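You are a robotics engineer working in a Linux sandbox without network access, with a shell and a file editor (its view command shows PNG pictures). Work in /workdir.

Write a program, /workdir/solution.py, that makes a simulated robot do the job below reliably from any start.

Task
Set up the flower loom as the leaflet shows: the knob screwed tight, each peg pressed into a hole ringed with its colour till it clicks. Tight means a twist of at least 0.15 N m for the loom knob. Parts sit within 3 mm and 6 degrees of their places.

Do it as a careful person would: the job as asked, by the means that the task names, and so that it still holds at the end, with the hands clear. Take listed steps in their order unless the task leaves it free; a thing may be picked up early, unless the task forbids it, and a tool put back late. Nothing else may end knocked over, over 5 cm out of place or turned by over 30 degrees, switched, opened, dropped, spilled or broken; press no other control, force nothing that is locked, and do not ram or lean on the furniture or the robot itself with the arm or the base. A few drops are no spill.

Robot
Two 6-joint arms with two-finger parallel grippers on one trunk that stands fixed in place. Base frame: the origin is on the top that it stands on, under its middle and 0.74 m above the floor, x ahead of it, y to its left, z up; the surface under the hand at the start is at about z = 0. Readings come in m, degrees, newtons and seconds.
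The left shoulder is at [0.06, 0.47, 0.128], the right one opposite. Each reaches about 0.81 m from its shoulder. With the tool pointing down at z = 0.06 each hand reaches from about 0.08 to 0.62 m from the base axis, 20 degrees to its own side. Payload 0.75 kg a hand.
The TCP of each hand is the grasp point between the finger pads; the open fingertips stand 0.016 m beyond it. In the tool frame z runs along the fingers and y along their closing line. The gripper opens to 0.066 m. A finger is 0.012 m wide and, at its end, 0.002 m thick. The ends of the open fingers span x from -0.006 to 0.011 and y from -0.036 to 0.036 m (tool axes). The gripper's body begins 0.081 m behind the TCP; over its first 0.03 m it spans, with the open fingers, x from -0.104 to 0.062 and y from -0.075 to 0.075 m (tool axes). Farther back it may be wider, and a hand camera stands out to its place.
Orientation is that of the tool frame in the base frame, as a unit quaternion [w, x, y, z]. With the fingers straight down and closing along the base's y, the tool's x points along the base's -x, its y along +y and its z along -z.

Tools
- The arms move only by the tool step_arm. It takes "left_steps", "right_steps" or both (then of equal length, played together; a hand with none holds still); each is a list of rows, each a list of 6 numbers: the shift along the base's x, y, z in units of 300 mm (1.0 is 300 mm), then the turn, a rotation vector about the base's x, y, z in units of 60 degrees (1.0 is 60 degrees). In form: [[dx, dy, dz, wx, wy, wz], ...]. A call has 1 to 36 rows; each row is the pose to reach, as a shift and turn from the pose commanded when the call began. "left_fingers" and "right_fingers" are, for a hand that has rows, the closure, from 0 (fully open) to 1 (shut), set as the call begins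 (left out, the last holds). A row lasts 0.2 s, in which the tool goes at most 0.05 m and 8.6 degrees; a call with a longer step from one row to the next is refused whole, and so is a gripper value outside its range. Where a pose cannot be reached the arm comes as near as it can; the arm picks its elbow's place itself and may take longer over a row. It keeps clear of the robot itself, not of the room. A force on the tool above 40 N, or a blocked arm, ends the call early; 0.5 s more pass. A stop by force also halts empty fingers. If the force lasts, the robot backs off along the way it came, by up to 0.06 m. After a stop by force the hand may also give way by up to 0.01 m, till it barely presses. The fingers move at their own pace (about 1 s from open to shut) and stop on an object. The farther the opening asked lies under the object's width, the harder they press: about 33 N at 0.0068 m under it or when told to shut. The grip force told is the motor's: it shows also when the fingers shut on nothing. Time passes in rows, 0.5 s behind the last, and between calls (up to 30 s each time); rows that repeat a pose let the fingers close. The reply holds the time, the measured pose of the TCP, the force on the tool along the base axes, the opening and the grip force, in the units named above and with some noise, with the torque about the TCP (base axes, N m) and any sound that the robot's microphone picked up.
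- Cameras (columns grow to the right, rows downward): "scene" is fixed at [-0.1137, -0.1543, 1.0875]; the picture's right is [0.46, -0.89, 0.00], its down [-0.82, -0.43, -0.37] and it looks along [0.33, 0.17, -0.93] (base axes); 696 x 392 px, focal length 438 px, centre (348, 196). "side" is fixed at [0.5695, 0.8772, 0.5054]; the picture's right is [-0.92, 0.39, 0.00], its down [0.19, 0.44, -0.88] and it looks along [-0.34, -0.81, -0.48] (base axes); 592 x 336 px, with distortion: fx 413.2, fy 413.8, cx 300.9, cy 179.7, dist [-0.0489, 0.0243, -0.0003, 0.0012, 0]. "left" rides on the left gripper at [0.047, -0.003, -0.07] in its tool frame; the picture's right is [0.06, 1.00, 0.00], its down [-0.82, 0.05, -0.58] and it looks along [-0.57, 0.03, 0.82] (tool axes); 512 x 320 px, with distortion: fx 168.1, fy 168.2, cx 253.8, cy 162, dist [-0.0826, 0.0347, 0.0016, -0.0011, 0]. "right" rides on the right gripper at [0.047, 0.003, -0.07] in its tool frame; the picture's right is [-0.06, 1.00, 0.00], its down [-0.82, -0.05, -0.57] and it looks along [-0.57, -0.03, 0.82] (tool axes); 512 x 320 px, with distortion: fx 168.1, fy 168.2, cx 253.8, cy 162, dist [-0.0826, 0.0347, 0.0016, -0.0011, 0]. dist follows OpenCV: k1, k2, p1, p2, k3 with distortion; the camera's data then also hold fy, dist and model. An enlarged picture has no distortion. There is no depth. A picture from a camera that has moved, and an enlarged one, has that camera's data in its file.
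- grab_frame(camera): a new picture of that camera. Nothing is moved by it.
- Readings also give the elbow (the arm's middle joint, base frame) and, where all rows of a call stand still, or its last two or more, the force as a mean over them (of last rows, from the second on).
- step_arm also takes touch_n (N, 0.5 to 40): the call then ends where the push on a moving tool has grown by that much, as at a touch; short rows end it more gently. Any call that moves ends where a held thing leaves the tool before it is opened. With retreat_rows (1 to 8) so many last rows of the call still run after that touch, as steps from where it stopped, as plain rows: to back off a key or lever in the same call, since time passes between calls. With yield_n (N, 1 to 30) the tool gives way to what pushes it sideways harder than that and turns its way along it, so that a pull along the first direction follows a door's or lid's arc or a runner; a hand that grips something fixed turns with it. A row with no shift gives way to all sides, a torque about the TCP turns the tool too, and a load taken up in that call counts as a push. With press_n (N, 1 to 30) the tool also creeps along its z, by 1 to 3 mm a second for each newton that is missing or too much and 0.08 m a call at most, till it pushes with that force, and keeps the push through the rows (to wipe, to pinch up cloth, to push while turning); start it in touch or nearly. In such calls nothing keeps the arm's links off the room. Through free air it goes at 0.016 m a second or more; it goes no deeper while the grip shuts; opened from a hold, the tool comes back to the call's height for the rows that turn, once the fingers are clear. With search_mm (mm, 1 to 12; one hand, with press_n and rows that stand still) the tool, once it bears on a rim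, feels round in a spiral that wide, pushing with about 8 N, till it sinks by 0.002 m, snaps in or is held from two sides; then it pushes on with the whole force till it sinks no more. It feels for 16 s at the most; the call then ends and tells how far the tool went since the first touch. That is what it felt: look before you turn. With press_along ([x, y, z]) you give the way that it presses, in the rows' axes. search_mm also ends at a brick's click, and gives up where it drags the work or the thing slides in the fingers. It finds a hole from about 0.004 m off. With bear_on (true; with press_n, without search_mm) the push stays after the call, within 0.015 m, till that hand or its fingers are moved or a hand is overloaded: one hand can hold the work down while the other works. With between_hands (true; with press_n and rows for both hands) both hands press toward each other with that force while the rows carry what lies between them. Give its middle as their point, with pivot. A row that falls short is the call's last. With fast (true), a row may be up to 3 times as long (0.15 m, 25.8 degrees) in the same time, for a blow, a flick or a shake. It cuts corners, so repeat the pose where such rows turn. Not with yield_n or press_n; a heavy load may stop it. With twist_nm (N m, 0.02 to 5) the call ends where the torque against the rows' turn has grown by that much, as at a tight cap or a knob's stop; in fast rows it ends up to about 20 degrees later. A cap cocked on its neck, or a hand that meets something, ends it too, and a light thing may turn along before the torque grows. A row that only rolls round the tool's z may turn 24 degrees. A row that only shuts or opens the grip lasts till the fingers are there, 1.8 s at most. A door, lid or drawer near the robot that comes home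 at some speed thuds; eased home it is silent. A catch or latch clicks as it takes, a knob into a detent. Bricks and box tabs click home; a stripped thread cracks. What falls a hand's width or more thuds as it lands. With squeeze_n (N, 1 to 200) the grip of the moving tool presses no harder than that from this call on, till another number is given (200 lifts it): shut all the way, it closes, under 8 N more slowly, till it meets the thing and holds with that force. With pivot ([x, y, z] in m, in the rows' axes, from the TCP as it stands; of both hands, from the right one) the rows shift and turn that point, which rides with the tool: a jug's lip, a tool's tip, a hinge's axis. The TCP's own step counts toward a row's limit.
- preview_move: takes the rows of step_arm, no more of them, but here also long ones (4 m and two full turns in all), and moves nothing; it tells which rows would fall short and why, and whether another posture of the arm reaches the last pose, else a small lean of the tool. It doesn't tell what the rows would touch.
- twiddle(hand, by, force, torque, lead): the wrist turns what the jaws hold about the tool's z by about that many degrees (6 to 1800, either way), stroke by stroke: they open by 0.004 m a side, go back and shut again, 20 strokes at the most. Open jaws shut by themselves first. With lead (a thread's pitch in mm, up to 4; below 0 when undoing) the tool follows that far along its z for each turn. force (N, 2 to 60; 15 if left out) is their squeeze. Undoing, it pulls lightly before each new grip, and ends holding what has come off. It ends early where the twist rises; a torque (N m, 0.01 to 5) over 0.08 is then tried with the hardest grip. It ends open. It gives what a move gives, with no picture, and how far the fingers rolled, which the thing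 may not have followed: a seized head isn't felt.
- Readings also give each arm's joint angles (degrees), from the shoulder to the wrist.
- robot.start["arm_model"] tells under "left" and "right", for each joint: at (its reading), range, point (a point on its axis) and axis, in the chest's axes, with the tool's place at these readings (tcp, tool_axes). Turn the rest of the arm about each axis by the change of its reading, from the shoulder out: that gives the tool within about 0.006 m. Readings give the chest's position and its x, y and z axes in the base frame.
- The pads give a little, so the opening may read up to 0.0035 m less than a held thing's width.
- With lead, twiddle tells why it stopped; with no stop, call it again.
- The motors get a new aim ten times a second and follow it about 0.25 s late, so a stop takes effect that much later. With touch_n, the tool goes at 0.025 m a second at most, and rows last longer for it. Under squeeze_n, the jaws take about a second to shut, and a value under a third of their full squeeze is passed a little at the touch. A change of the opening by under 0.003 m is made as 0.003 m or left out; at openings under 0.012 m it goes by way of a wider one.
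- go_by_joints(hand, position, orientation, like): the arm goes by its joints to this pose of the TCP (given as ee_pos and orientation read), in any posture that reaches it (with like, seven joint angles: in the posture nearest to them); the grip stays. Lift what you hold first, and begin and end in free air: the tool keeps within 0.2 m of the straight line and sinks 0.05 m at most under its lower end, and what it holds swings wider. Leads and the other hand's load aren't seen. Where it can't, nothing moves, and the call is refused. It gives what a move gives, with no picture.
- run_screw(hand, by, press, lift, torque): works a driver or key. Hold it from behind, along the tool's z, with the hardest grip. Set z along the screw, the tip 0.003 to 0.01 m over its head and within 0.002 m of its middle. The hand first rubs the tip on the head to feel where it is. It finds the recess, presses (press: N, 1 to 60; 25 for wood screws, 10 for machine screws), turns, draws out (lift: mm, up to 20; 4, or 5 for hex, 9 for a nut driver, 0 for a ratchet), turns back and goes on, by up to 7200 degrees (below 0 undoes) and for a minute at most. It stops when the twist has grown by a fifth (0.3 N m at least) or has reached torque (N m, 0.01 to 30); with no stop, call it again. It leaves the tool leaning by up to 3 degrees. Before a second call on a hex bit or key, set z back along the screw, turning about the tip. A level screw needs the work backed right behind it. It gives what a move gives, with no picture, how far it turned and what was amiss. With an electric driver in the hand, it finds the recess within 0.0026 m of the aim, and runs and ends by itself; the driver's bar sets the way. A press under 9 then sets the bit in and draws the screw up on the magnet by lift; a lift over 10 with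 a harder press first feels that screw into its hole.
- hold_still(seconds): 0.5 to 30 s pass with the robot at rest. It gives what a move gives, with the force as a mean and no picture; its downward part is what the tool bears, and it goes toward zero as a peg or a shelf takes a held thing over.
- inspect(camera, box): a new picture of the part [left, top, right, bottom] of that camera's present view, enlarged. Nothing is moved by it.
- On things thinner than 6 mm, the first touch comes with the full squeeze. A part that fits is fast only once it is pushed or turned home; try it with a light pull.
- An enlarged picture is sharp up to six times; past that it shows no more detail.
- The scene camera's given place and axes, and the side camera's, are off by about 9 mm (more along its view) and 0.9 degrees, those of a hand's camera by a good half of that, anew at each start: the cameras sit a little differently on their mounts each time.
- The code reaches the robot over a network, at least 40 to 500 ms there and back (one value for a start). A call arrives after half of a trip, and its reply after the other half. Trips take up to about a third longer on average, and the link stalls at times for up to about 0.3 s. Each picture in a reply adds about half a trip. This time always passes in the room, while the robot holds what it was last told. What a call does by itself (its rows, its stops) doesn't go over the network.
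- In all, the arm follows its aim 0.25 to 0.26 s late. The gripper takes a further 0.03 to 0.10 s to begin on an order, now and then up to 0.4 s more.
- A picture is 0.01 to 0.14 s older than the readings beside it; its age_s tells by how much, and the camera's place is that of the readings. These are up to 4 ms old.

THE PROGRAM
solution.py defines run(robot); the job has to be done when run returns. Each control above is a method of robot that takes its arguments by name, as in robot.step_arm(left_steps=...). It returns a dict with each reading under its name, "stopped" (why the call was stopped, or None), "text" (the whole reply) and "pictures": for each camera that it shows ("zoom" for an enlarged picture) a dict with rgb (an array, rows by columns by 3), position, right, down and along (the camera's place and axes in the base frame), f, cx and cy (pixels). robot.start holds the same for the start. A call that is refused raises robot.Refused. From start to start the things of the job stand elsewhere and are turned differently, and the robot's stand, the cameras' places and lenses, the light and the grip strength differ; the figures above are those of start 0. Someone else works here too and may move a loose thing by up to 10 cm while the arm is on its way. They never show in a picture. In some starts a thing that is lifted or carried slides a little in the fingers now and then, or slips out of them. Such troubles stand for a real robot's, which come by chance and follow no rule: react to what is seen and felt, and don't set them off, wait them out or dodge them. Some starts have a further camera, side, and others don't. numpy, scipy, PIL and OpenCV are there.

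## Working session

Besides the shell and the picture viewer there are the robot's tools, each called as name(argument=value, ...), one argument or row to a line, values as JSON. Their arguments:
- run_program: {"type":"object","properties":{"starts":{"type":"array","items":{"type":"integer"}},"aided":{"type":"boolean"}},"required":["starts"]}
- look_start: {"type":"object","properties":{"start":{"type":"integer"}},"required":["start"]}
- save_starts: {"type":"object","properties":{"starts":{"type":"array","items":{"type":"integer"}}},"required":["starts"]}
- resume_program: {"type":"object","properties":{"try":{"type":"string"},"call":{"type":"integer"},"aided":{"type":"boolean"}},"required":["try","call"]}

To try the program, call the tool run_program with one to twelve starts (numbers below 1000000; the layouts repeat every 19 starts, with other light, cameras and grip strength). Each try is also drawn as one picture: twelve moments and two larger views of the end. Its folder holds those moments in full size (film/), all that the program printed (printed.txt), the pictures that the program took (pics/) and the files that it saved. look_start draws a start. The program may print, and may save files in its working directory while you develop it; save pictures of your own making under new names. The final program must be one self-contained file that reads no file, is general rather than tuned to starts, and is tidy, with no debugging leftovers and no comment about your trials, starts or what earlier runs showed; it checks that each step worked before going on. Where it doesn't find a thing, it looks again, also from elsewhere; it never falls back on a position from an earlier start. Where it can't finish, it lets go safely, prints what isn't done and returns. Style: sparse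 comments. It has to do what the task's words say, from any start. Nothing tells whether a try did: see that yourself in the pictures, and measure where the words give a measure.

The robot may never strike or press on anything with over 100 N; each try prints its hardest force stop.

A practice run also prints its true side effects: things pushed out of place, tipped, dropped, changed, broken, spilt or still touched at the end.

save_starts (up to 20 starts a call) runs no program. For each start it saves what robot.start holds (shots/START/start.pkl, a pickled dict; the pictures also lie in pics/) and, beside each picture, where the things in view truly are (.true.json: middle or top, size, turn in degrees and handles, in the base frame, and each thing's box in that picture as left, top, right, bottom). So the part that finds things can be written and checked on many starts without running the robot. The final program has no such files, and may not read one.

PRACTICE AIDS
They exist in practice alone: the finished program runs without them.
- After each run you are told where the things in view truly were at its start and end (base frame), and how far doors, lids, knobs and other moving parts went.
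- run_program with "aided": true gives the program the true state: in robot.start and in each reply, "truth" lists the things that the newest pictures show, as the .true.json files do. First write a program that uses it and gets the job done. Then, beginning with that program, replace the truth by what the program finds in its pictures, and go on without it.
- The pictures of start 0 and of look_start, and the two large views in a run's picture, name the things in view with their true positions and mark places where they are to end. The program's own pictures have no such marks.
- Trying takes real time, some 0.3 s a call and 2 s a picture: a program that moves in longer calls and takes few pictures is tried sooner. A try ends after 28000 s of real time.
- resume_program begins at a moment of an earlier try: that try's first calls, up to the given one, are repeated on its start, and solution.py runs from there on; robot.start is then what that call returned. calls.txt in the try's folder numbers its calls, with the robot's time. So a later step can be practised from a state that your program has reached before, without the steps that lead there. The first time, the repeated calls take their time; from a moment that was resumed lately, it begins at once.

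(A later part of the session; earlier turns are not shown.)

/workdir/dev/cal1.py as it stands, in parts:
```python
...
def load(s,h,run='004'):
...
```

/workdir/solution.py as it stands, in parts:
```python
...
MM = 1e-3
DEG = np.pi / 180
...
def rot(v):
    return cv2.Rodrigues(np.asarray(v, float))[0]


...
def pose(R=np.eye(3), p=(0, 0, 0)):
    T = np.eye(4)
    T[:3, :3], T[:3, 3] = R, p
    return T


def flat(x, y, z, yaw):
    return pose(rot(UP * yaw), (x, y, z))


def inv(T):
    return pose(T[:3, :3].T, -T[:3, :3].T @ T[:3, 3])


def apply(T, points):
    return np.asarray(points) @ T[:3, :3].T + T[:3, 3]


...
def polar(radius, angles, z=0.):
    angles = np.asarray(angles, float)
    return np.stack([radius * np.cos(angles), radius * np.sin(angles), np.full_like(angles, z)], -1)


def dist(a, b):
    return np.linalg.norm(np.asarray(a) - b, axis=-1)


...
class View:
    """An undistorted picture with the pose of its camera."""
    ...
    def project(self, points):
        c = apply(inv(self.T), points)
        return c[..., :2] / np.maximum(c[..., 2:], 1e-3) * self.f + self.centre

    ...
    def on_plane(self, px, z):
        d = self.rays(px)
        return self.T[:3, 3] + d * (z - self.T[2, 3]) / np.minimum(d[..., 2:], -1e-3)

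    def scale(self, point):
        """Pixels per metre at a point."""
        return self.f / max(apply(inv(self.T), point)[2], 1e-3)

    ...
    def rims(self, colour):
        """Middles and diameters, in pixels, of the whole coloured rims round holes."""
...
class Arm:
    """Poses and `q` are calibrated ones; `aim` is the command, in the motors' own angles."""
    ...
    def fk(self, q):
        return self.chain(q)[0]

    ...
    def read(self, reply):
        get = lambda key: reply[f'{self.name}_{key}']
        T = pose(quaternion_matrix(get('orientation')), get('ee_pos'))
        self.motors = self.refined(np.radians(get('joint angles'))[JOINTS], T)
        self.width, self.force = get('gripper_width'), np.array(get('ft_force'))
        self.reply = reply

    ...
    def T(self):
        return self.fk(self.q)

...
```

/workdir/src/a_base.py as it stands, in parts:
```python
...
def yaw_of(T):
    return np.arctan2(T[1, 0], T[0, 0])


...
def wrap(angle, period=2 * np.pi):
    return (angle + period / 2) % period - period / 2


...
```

View /workdir/v/a.png

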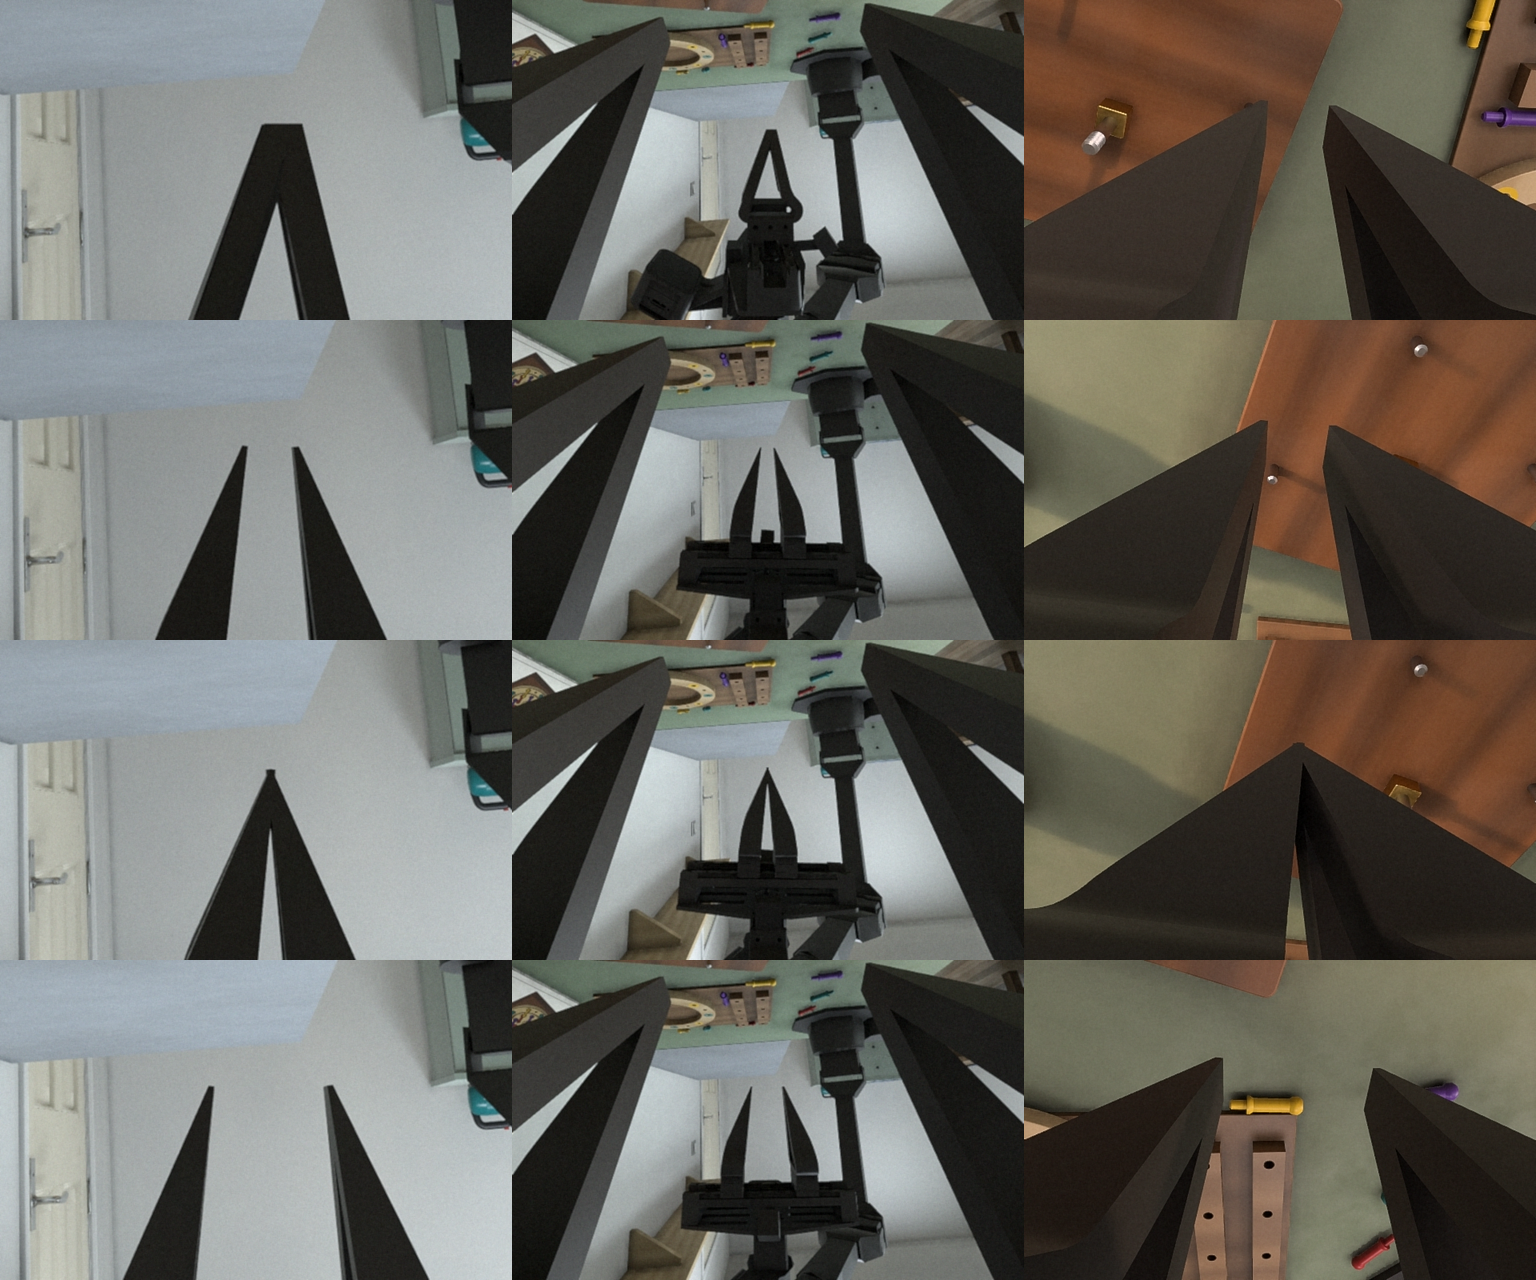

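View /workdir/v/b.png

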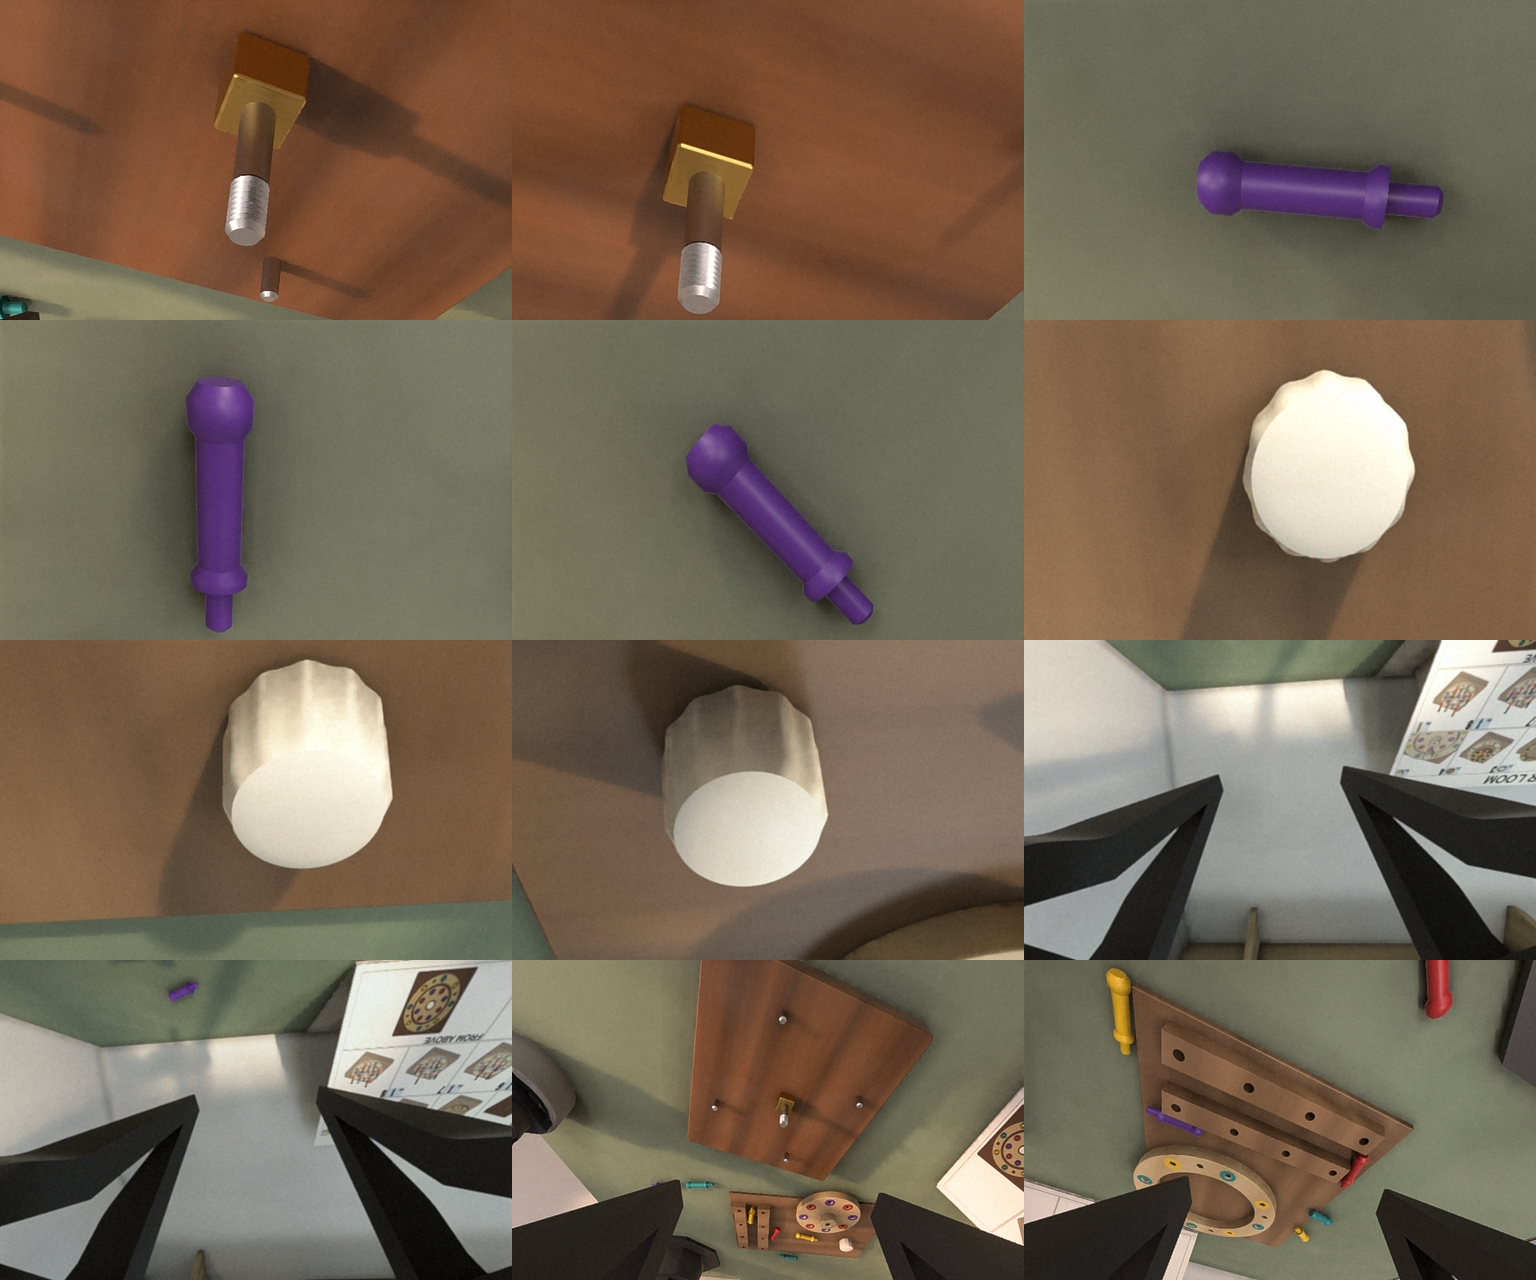

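```bash
cd /workdir/dev; cat > off.py <<'EOF'
import sys,glob,pickle,types
src=''.join(open(f).read() for f in sorted(glob.glob('/workdir/src/*.py')))
exec(compile(src,'/workdir/solution.py','exec'),globals())
from PIL import Image
np.set_printoptions(suppress=True,linewidth=200,precision=2)
def arms_of(start):
    r=types.SimpleNamespace(start=start); return {h:Arm(r,h) for h in('left','right')}
def vload(d,A=None):
    a=A[d['arm']] if A and d['arm'] else None
    return View(d,d['T'],a,d['q'])
def M(ims,f,c,scale=1):
    ims=[cv2.resize(i,None,fx=scale,fy=scale,interpolation=cv2.INTER_AREA) for i in ims]
    h=max(i.shape[0] for i in ims); w=max(i.shape[1] for i in ims)
    ims=[np.pad(i,((0,h-i.shape[0]),(0,w-i.shape[1]),(0,0))) for i in ims]
    while len(ims)%c: ims.append(ims[0]*0)
    Image.fromarray(np.vstack([np.hstack(ims[k:k+c]) for k in range(0,len(ims),c)])).save('/workdir/v/'+f+'.png')
EOF
cat > geo2.py <<'EOF'
from off import *
D=pickle.load(open('/workdir/runs/007_start0/e1.pkl','rb')); A=arms_of(D['start'])
V=[(t,vload(d,A),d) for t,d in D['out']]
parts={'ring':(('teal','yellow'),.075,[.418,.292,171*DEG]),'disc':(('purple','red'),.043,[.4,-.213,(-15+22.5)*DEG])}
obs=[]
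for t,v,d in V:
    if t not in parts: continue
    cols,r,(x,y,yaw)=parts[t]
    b=[(k,*p) for k,c in enumerate(cols) for p in v.rims(c)]; b=np.array(b)
    W=v.on_plane(b[:,1:3],.02); k=dist(W[:,:2],[x,y])<r+.035; b=b[k]; W=W[k]
    if len(b)<5: continue
    sol=np.linalg.lstsq(np.c_[2*W[:,:2],np.ones(len(W))],(W[:,:2]**2).sum(1),rcond=None)[0]
    an=np.arctan2(W[:,1]-sol[1],W[:,0]-sol[0])-yaw
    k=np.round((an-b[:,0]*np.pi/4)/(np.pi/2))*2+b[:,0]
    obs.append((t,v,b[:,1:3],k))
def setp(x):
    for i,a in enumerate(A.values()):
        a.offset=x[12*i:12*i+6]; a.mount=a.given_mount@pose(rot(x[12*i+9:12*i+12]),x[12*i+6:12*i+9])
def res(x):
    setp(x); out=[]
    for t,v,px,k in obs:
        cols,r,g=parts[t]; y=np.array(g)+(x[24:27] if t=='ring' else x[27:30])
        if t=='disc': r+=x[30]
        v.T=v.arm.fk(v.q+v.arm.offset)@v.arm.mount
        P=apply(flat(y[0],y[1],.02,y[2]),polar(r,k*np.pi/4)); out.append(((v.project(P)-px)/v.scale(P[0])*1e3).ravel())
    return np.r_[np.concatenate(out),.2*x/np.r_[np.tile([.05]*6+[.006]*3+[.006]*3,2),[.02,.02,.1]*2,.01]]
r=least_squares(res,np.zeros(31),loss='soft_l1',f_scale=.3); x=r.x; setp(x)
for t,v,d in V: v.T=v.arm.fk(v.q+v.arm.offset)@v.arm.mount
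if __name__=='__main__':
    print(len(obs),np.sqrt(np.mean(r.fun[:-31]**2)))
    for i in (0,1): print(np.degrees(x[12*i:12*i+6]),x[12*i+6:12*i+9]*1e3,np.degrees(x[12*i+9:12*i+12]))
    print(x[24:]*1e3)
    def rect(v,o,ex,ey,W,H,s,grid=10):
        i,j=np.meshgrid(np.arange(W)-W/2,np.arange(H)-H/2); P=np.array(o)+i[...,None]*ex*s*MM-j[...,None]*ey*s*MM
        m=v.project(P).astype('f4'); im=cv2.remap(v.rgb,m[...,0],m[...,1],cv2.INTER_LINEAR)
        g=int(grid/s); im[H//2%g::g,::4]=(255,255,0); im[::4,W//2%g::g]=(255,255,0); im[H//2,::2]=(255,0,0); im[::2,W//2]=(255,0,0); return im
    ims=[]
    H=[(v,d) for t,v,d in V if t=='hand']; L=A['left']
    for k,pl in((0,0),(2,1),(4,1),(1,0),(3,1),(7,1)):
        v,d=H[k]; T=L.fk(d['other']+L.offset); print(d['w'],apply(inv(T),v.T[:3,3]))
        ims.append(rect(v,T[:3,3]-T[:3,2]*(0 if k%2==0 else .07),T[:3,pl],-T[:3,2],500,400,.1 if k%2==0 else .5,5 if k%2==0 else 20))
    M(ims,'a',3)
EOF
python3 geo2.py
```

```text
23 7.414965883250599
[-1.58 -0.1  -0.12  4.69  1.23 -2.81] [-3.78 -5.74  7.1 ] [-0.47  0.14  0.15]
[ 0.61 -0.65  1.12 -0.37 -1.27 -6.16] [  3.63 -67.94 152.27] [-1.88 -2.58 -0.92]
[ -4.23  -3.38   1.11  -2.79   5.17  47.82 -34.82]
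0.0124 [-0.01 -0.14  0.11]
0.0124 [-0.14  0.01  0.11]
0.0 [-0.14  0.01  0.11]
0.0124 [-0.01 -0.14  0.11]
0.0124 [-0.14  0.01  0.11]
0.03 [ 0.14 -0.01  0.1 ]
```

View /workdir/v/a.png

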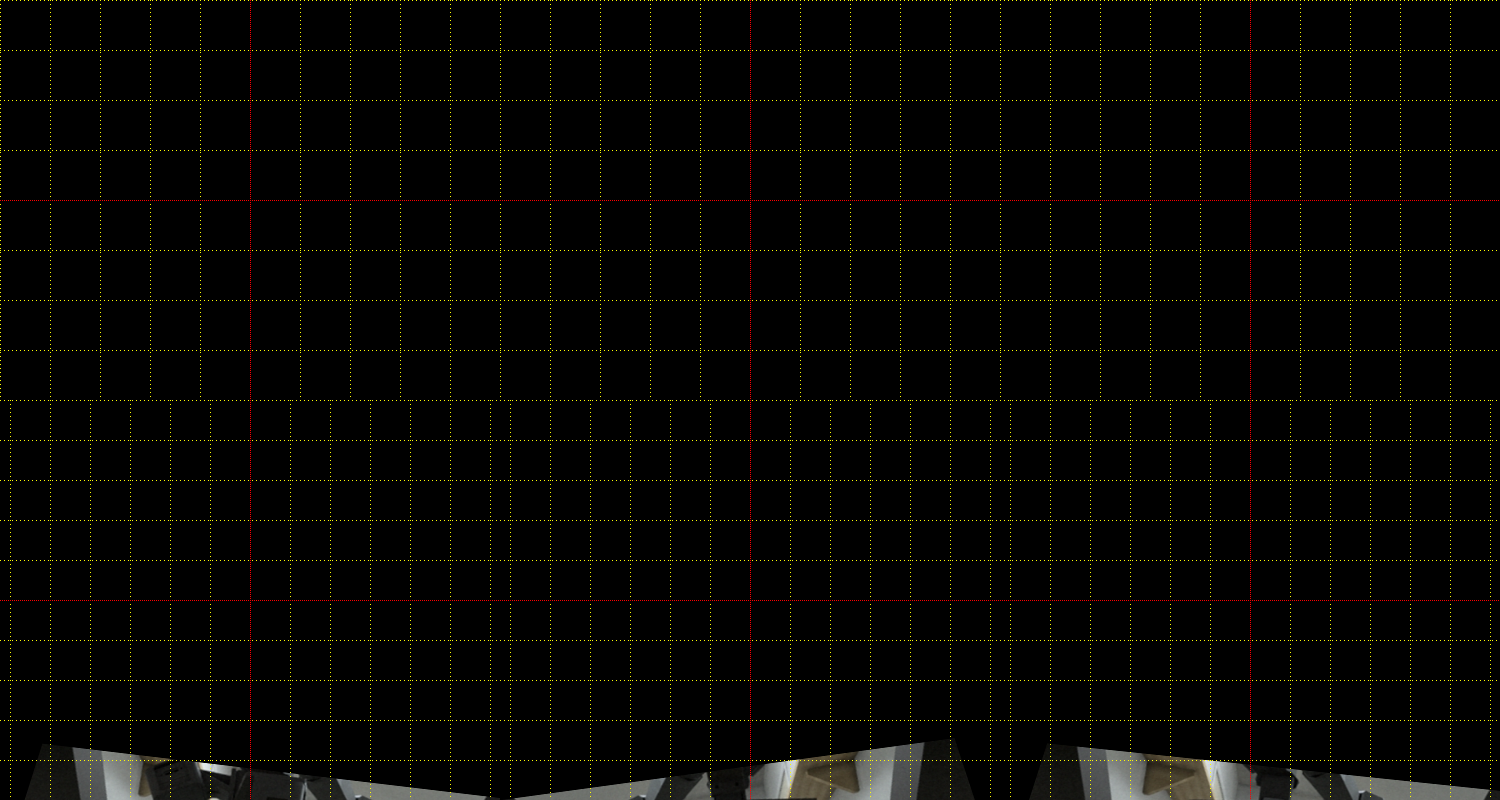

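```bash
cd /workdir; cat > src/c_parts.py <<'EOF'

# ---------------------------------------------------------------- the parts

RIM = 8.6 * MM


class Wheel:
    """The ring or the disc. Its frame lies in its top face, with x through a hole of the first colour."""

    def __init__(self, name, colours, circle, radius):
        self.name, self.colours, self.circle, self.radius = name, colours, circle, radius
        self.holes = polar(circle, np.arange(8) * np.pi / 4)

    def match(self, view, z, yaw=0.):
        """The wheel's pose, taken as level at height z, and its rims as (hole numbers, pixels)."""
        rims = np.array([(k, *r) for k, colour in enumerate(self.colours) for r in view.rims(colour)]).reshape(-1, 4)
        places = view.on_plane(rims[:, 1:3], z)
        sizes = np.array([r[3] / view.scale(p) / (2 * RIM) for r, p in zip(rims, places)])
        keep = (sizes > .7) & (sizes < 1.8)
        kind, px, xy = rims[keep, 0].astype(int), rims[keep, 1:3], places[keep] @ [1, 1j, 0]
        model = self.holes @ [1, 1j, 0]
        best = (2, None, None)
        for i, j in itertools.combinations(range(len(xy)), 2):
            for k in range(kind[j], 8, 2):
                if k == kind[i]:
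                    continue
                turn = (xy[j] - xy[i]) / (model[k] - model[kind[i]])
                if abs(abs(turn) - 1) > .15:
                    continue
                gaps = np.abs(xy[:, None] - xy[i] - turn * (model - model[kind[i]]))
                gaps[kind[:, None] != np.arange(8) % 2] = 1
                misses = gaps.min(1) / (.15 * self.circle)
                quality = np.clip(1 - misses ** 2, 0, 1).sum()
                if quality > best[0] + 1e-6:
                    best = (quality, misses < 1, gaps.argmin(1))
        if best[0] < 2.5:
            return None
        xy, px, index = xy[best[1]], px[best[1]], best[2][best[1]]
        turn = np.angle(np.vdot(model[index] - model[index].mean(), xy - xy.mean()))
        middle = xy.mean() - np.exp(1j * turn) * model[index].mean()
        quarters = int(np.round(wrap(turn - yaw) / (np.pi / 2)))
        return flat(middle.real, middle.imag, z, turn - quarters * np.pi / 2), (index + 2 * quarters) % 8, px


RING = Wheel('ring', ('teal', 'yellow'), 75 * MM, 88 * MM)
DISC = Wheel('disc', ('purple', 'red'), 43 * MM, 56 * MM)

EOF
cd dev; python3 - <<'EOF'
s=open('geo2.py').read()
a=s.index("    b=[(k,*p)"); b=s.index("def setp")
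s=s[:a]+"""    m=(RING if t=='ring' else DISC).match(v,.02,yaw)
    if __name__=='__main__': print(t,m and (m[0][:2,3].round(3).tolist(),round(np.degrees(yaw_of(m[0]))),len(m[1])),end='; ')
    if m: obs.append((t,v,m[2],m[1]))
"""+s[b:]
open('geo2.py','w').write(s)
EOF
python3 geo2.py
```

```text
ring ([0.436, 0.298], 173, 7); ring ([0.425, 0.309], 173, 5); ring ([0.442, 0.296], 171, 8); ring ([0.431, 0.301], 173, 8); ring ([0.415, 0.321], 171, 7); ring ([0.44, 0.297], 171, 7); ring ([0.422, 0.3], 169, 5); ring ([0.432, 0.305], 174, 8); ring ([0.414, 0.309], 171, 8); ring ([0.442, 0.298], 172, 8); disc ([0.405, -0.196], 8, 8); disc ([0.396, -0.197], 9, 8); disc ([0.39, -0.194], 8, 8); disc ([0.398, -0.2], 8, 8); disc ([0.39, -0.196], 9, 8); disc ([0.401, -0.202], 7, 8); disc ([0.389, -0.204], 8, 8); disc ([0.403, -0.203], 9, 8); disc ([0.397, -0.205], 9, 8); disc ([0.399, -0.2], 8, 8); disc ([0.412, -0.199], 9, 8); disc ([0.385, -0.201], 7, 7); disc ([0.405, -0.209], 8, 8); 23 0.19504502058699522
[-1.43 -0.24 -0.    4.7   1.13 -2.96] [-3.84 -5.83  7.37] [-0.45  0.15  0.16]
[-0.29 -0.14  0.42 -1.48  1.75  0.87] [-1.3  -0.57  8.43] [-0.2   0.01  0.03]
[-4.58 -4.45 -4.22 -5.66 -4.3  -3.96 -0.04]
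0.0124 [-0.01 -0.27  0.01]
0.0124 [-0.27  0.01  0.01]
0.0 [-0.27  0.01  0.01]
0.0124 [-0.01 -0.27  0.01]
0.0124 [-0.27  0.01  0.01]
0.03 [ 0.27 -0.01  0.01]
```

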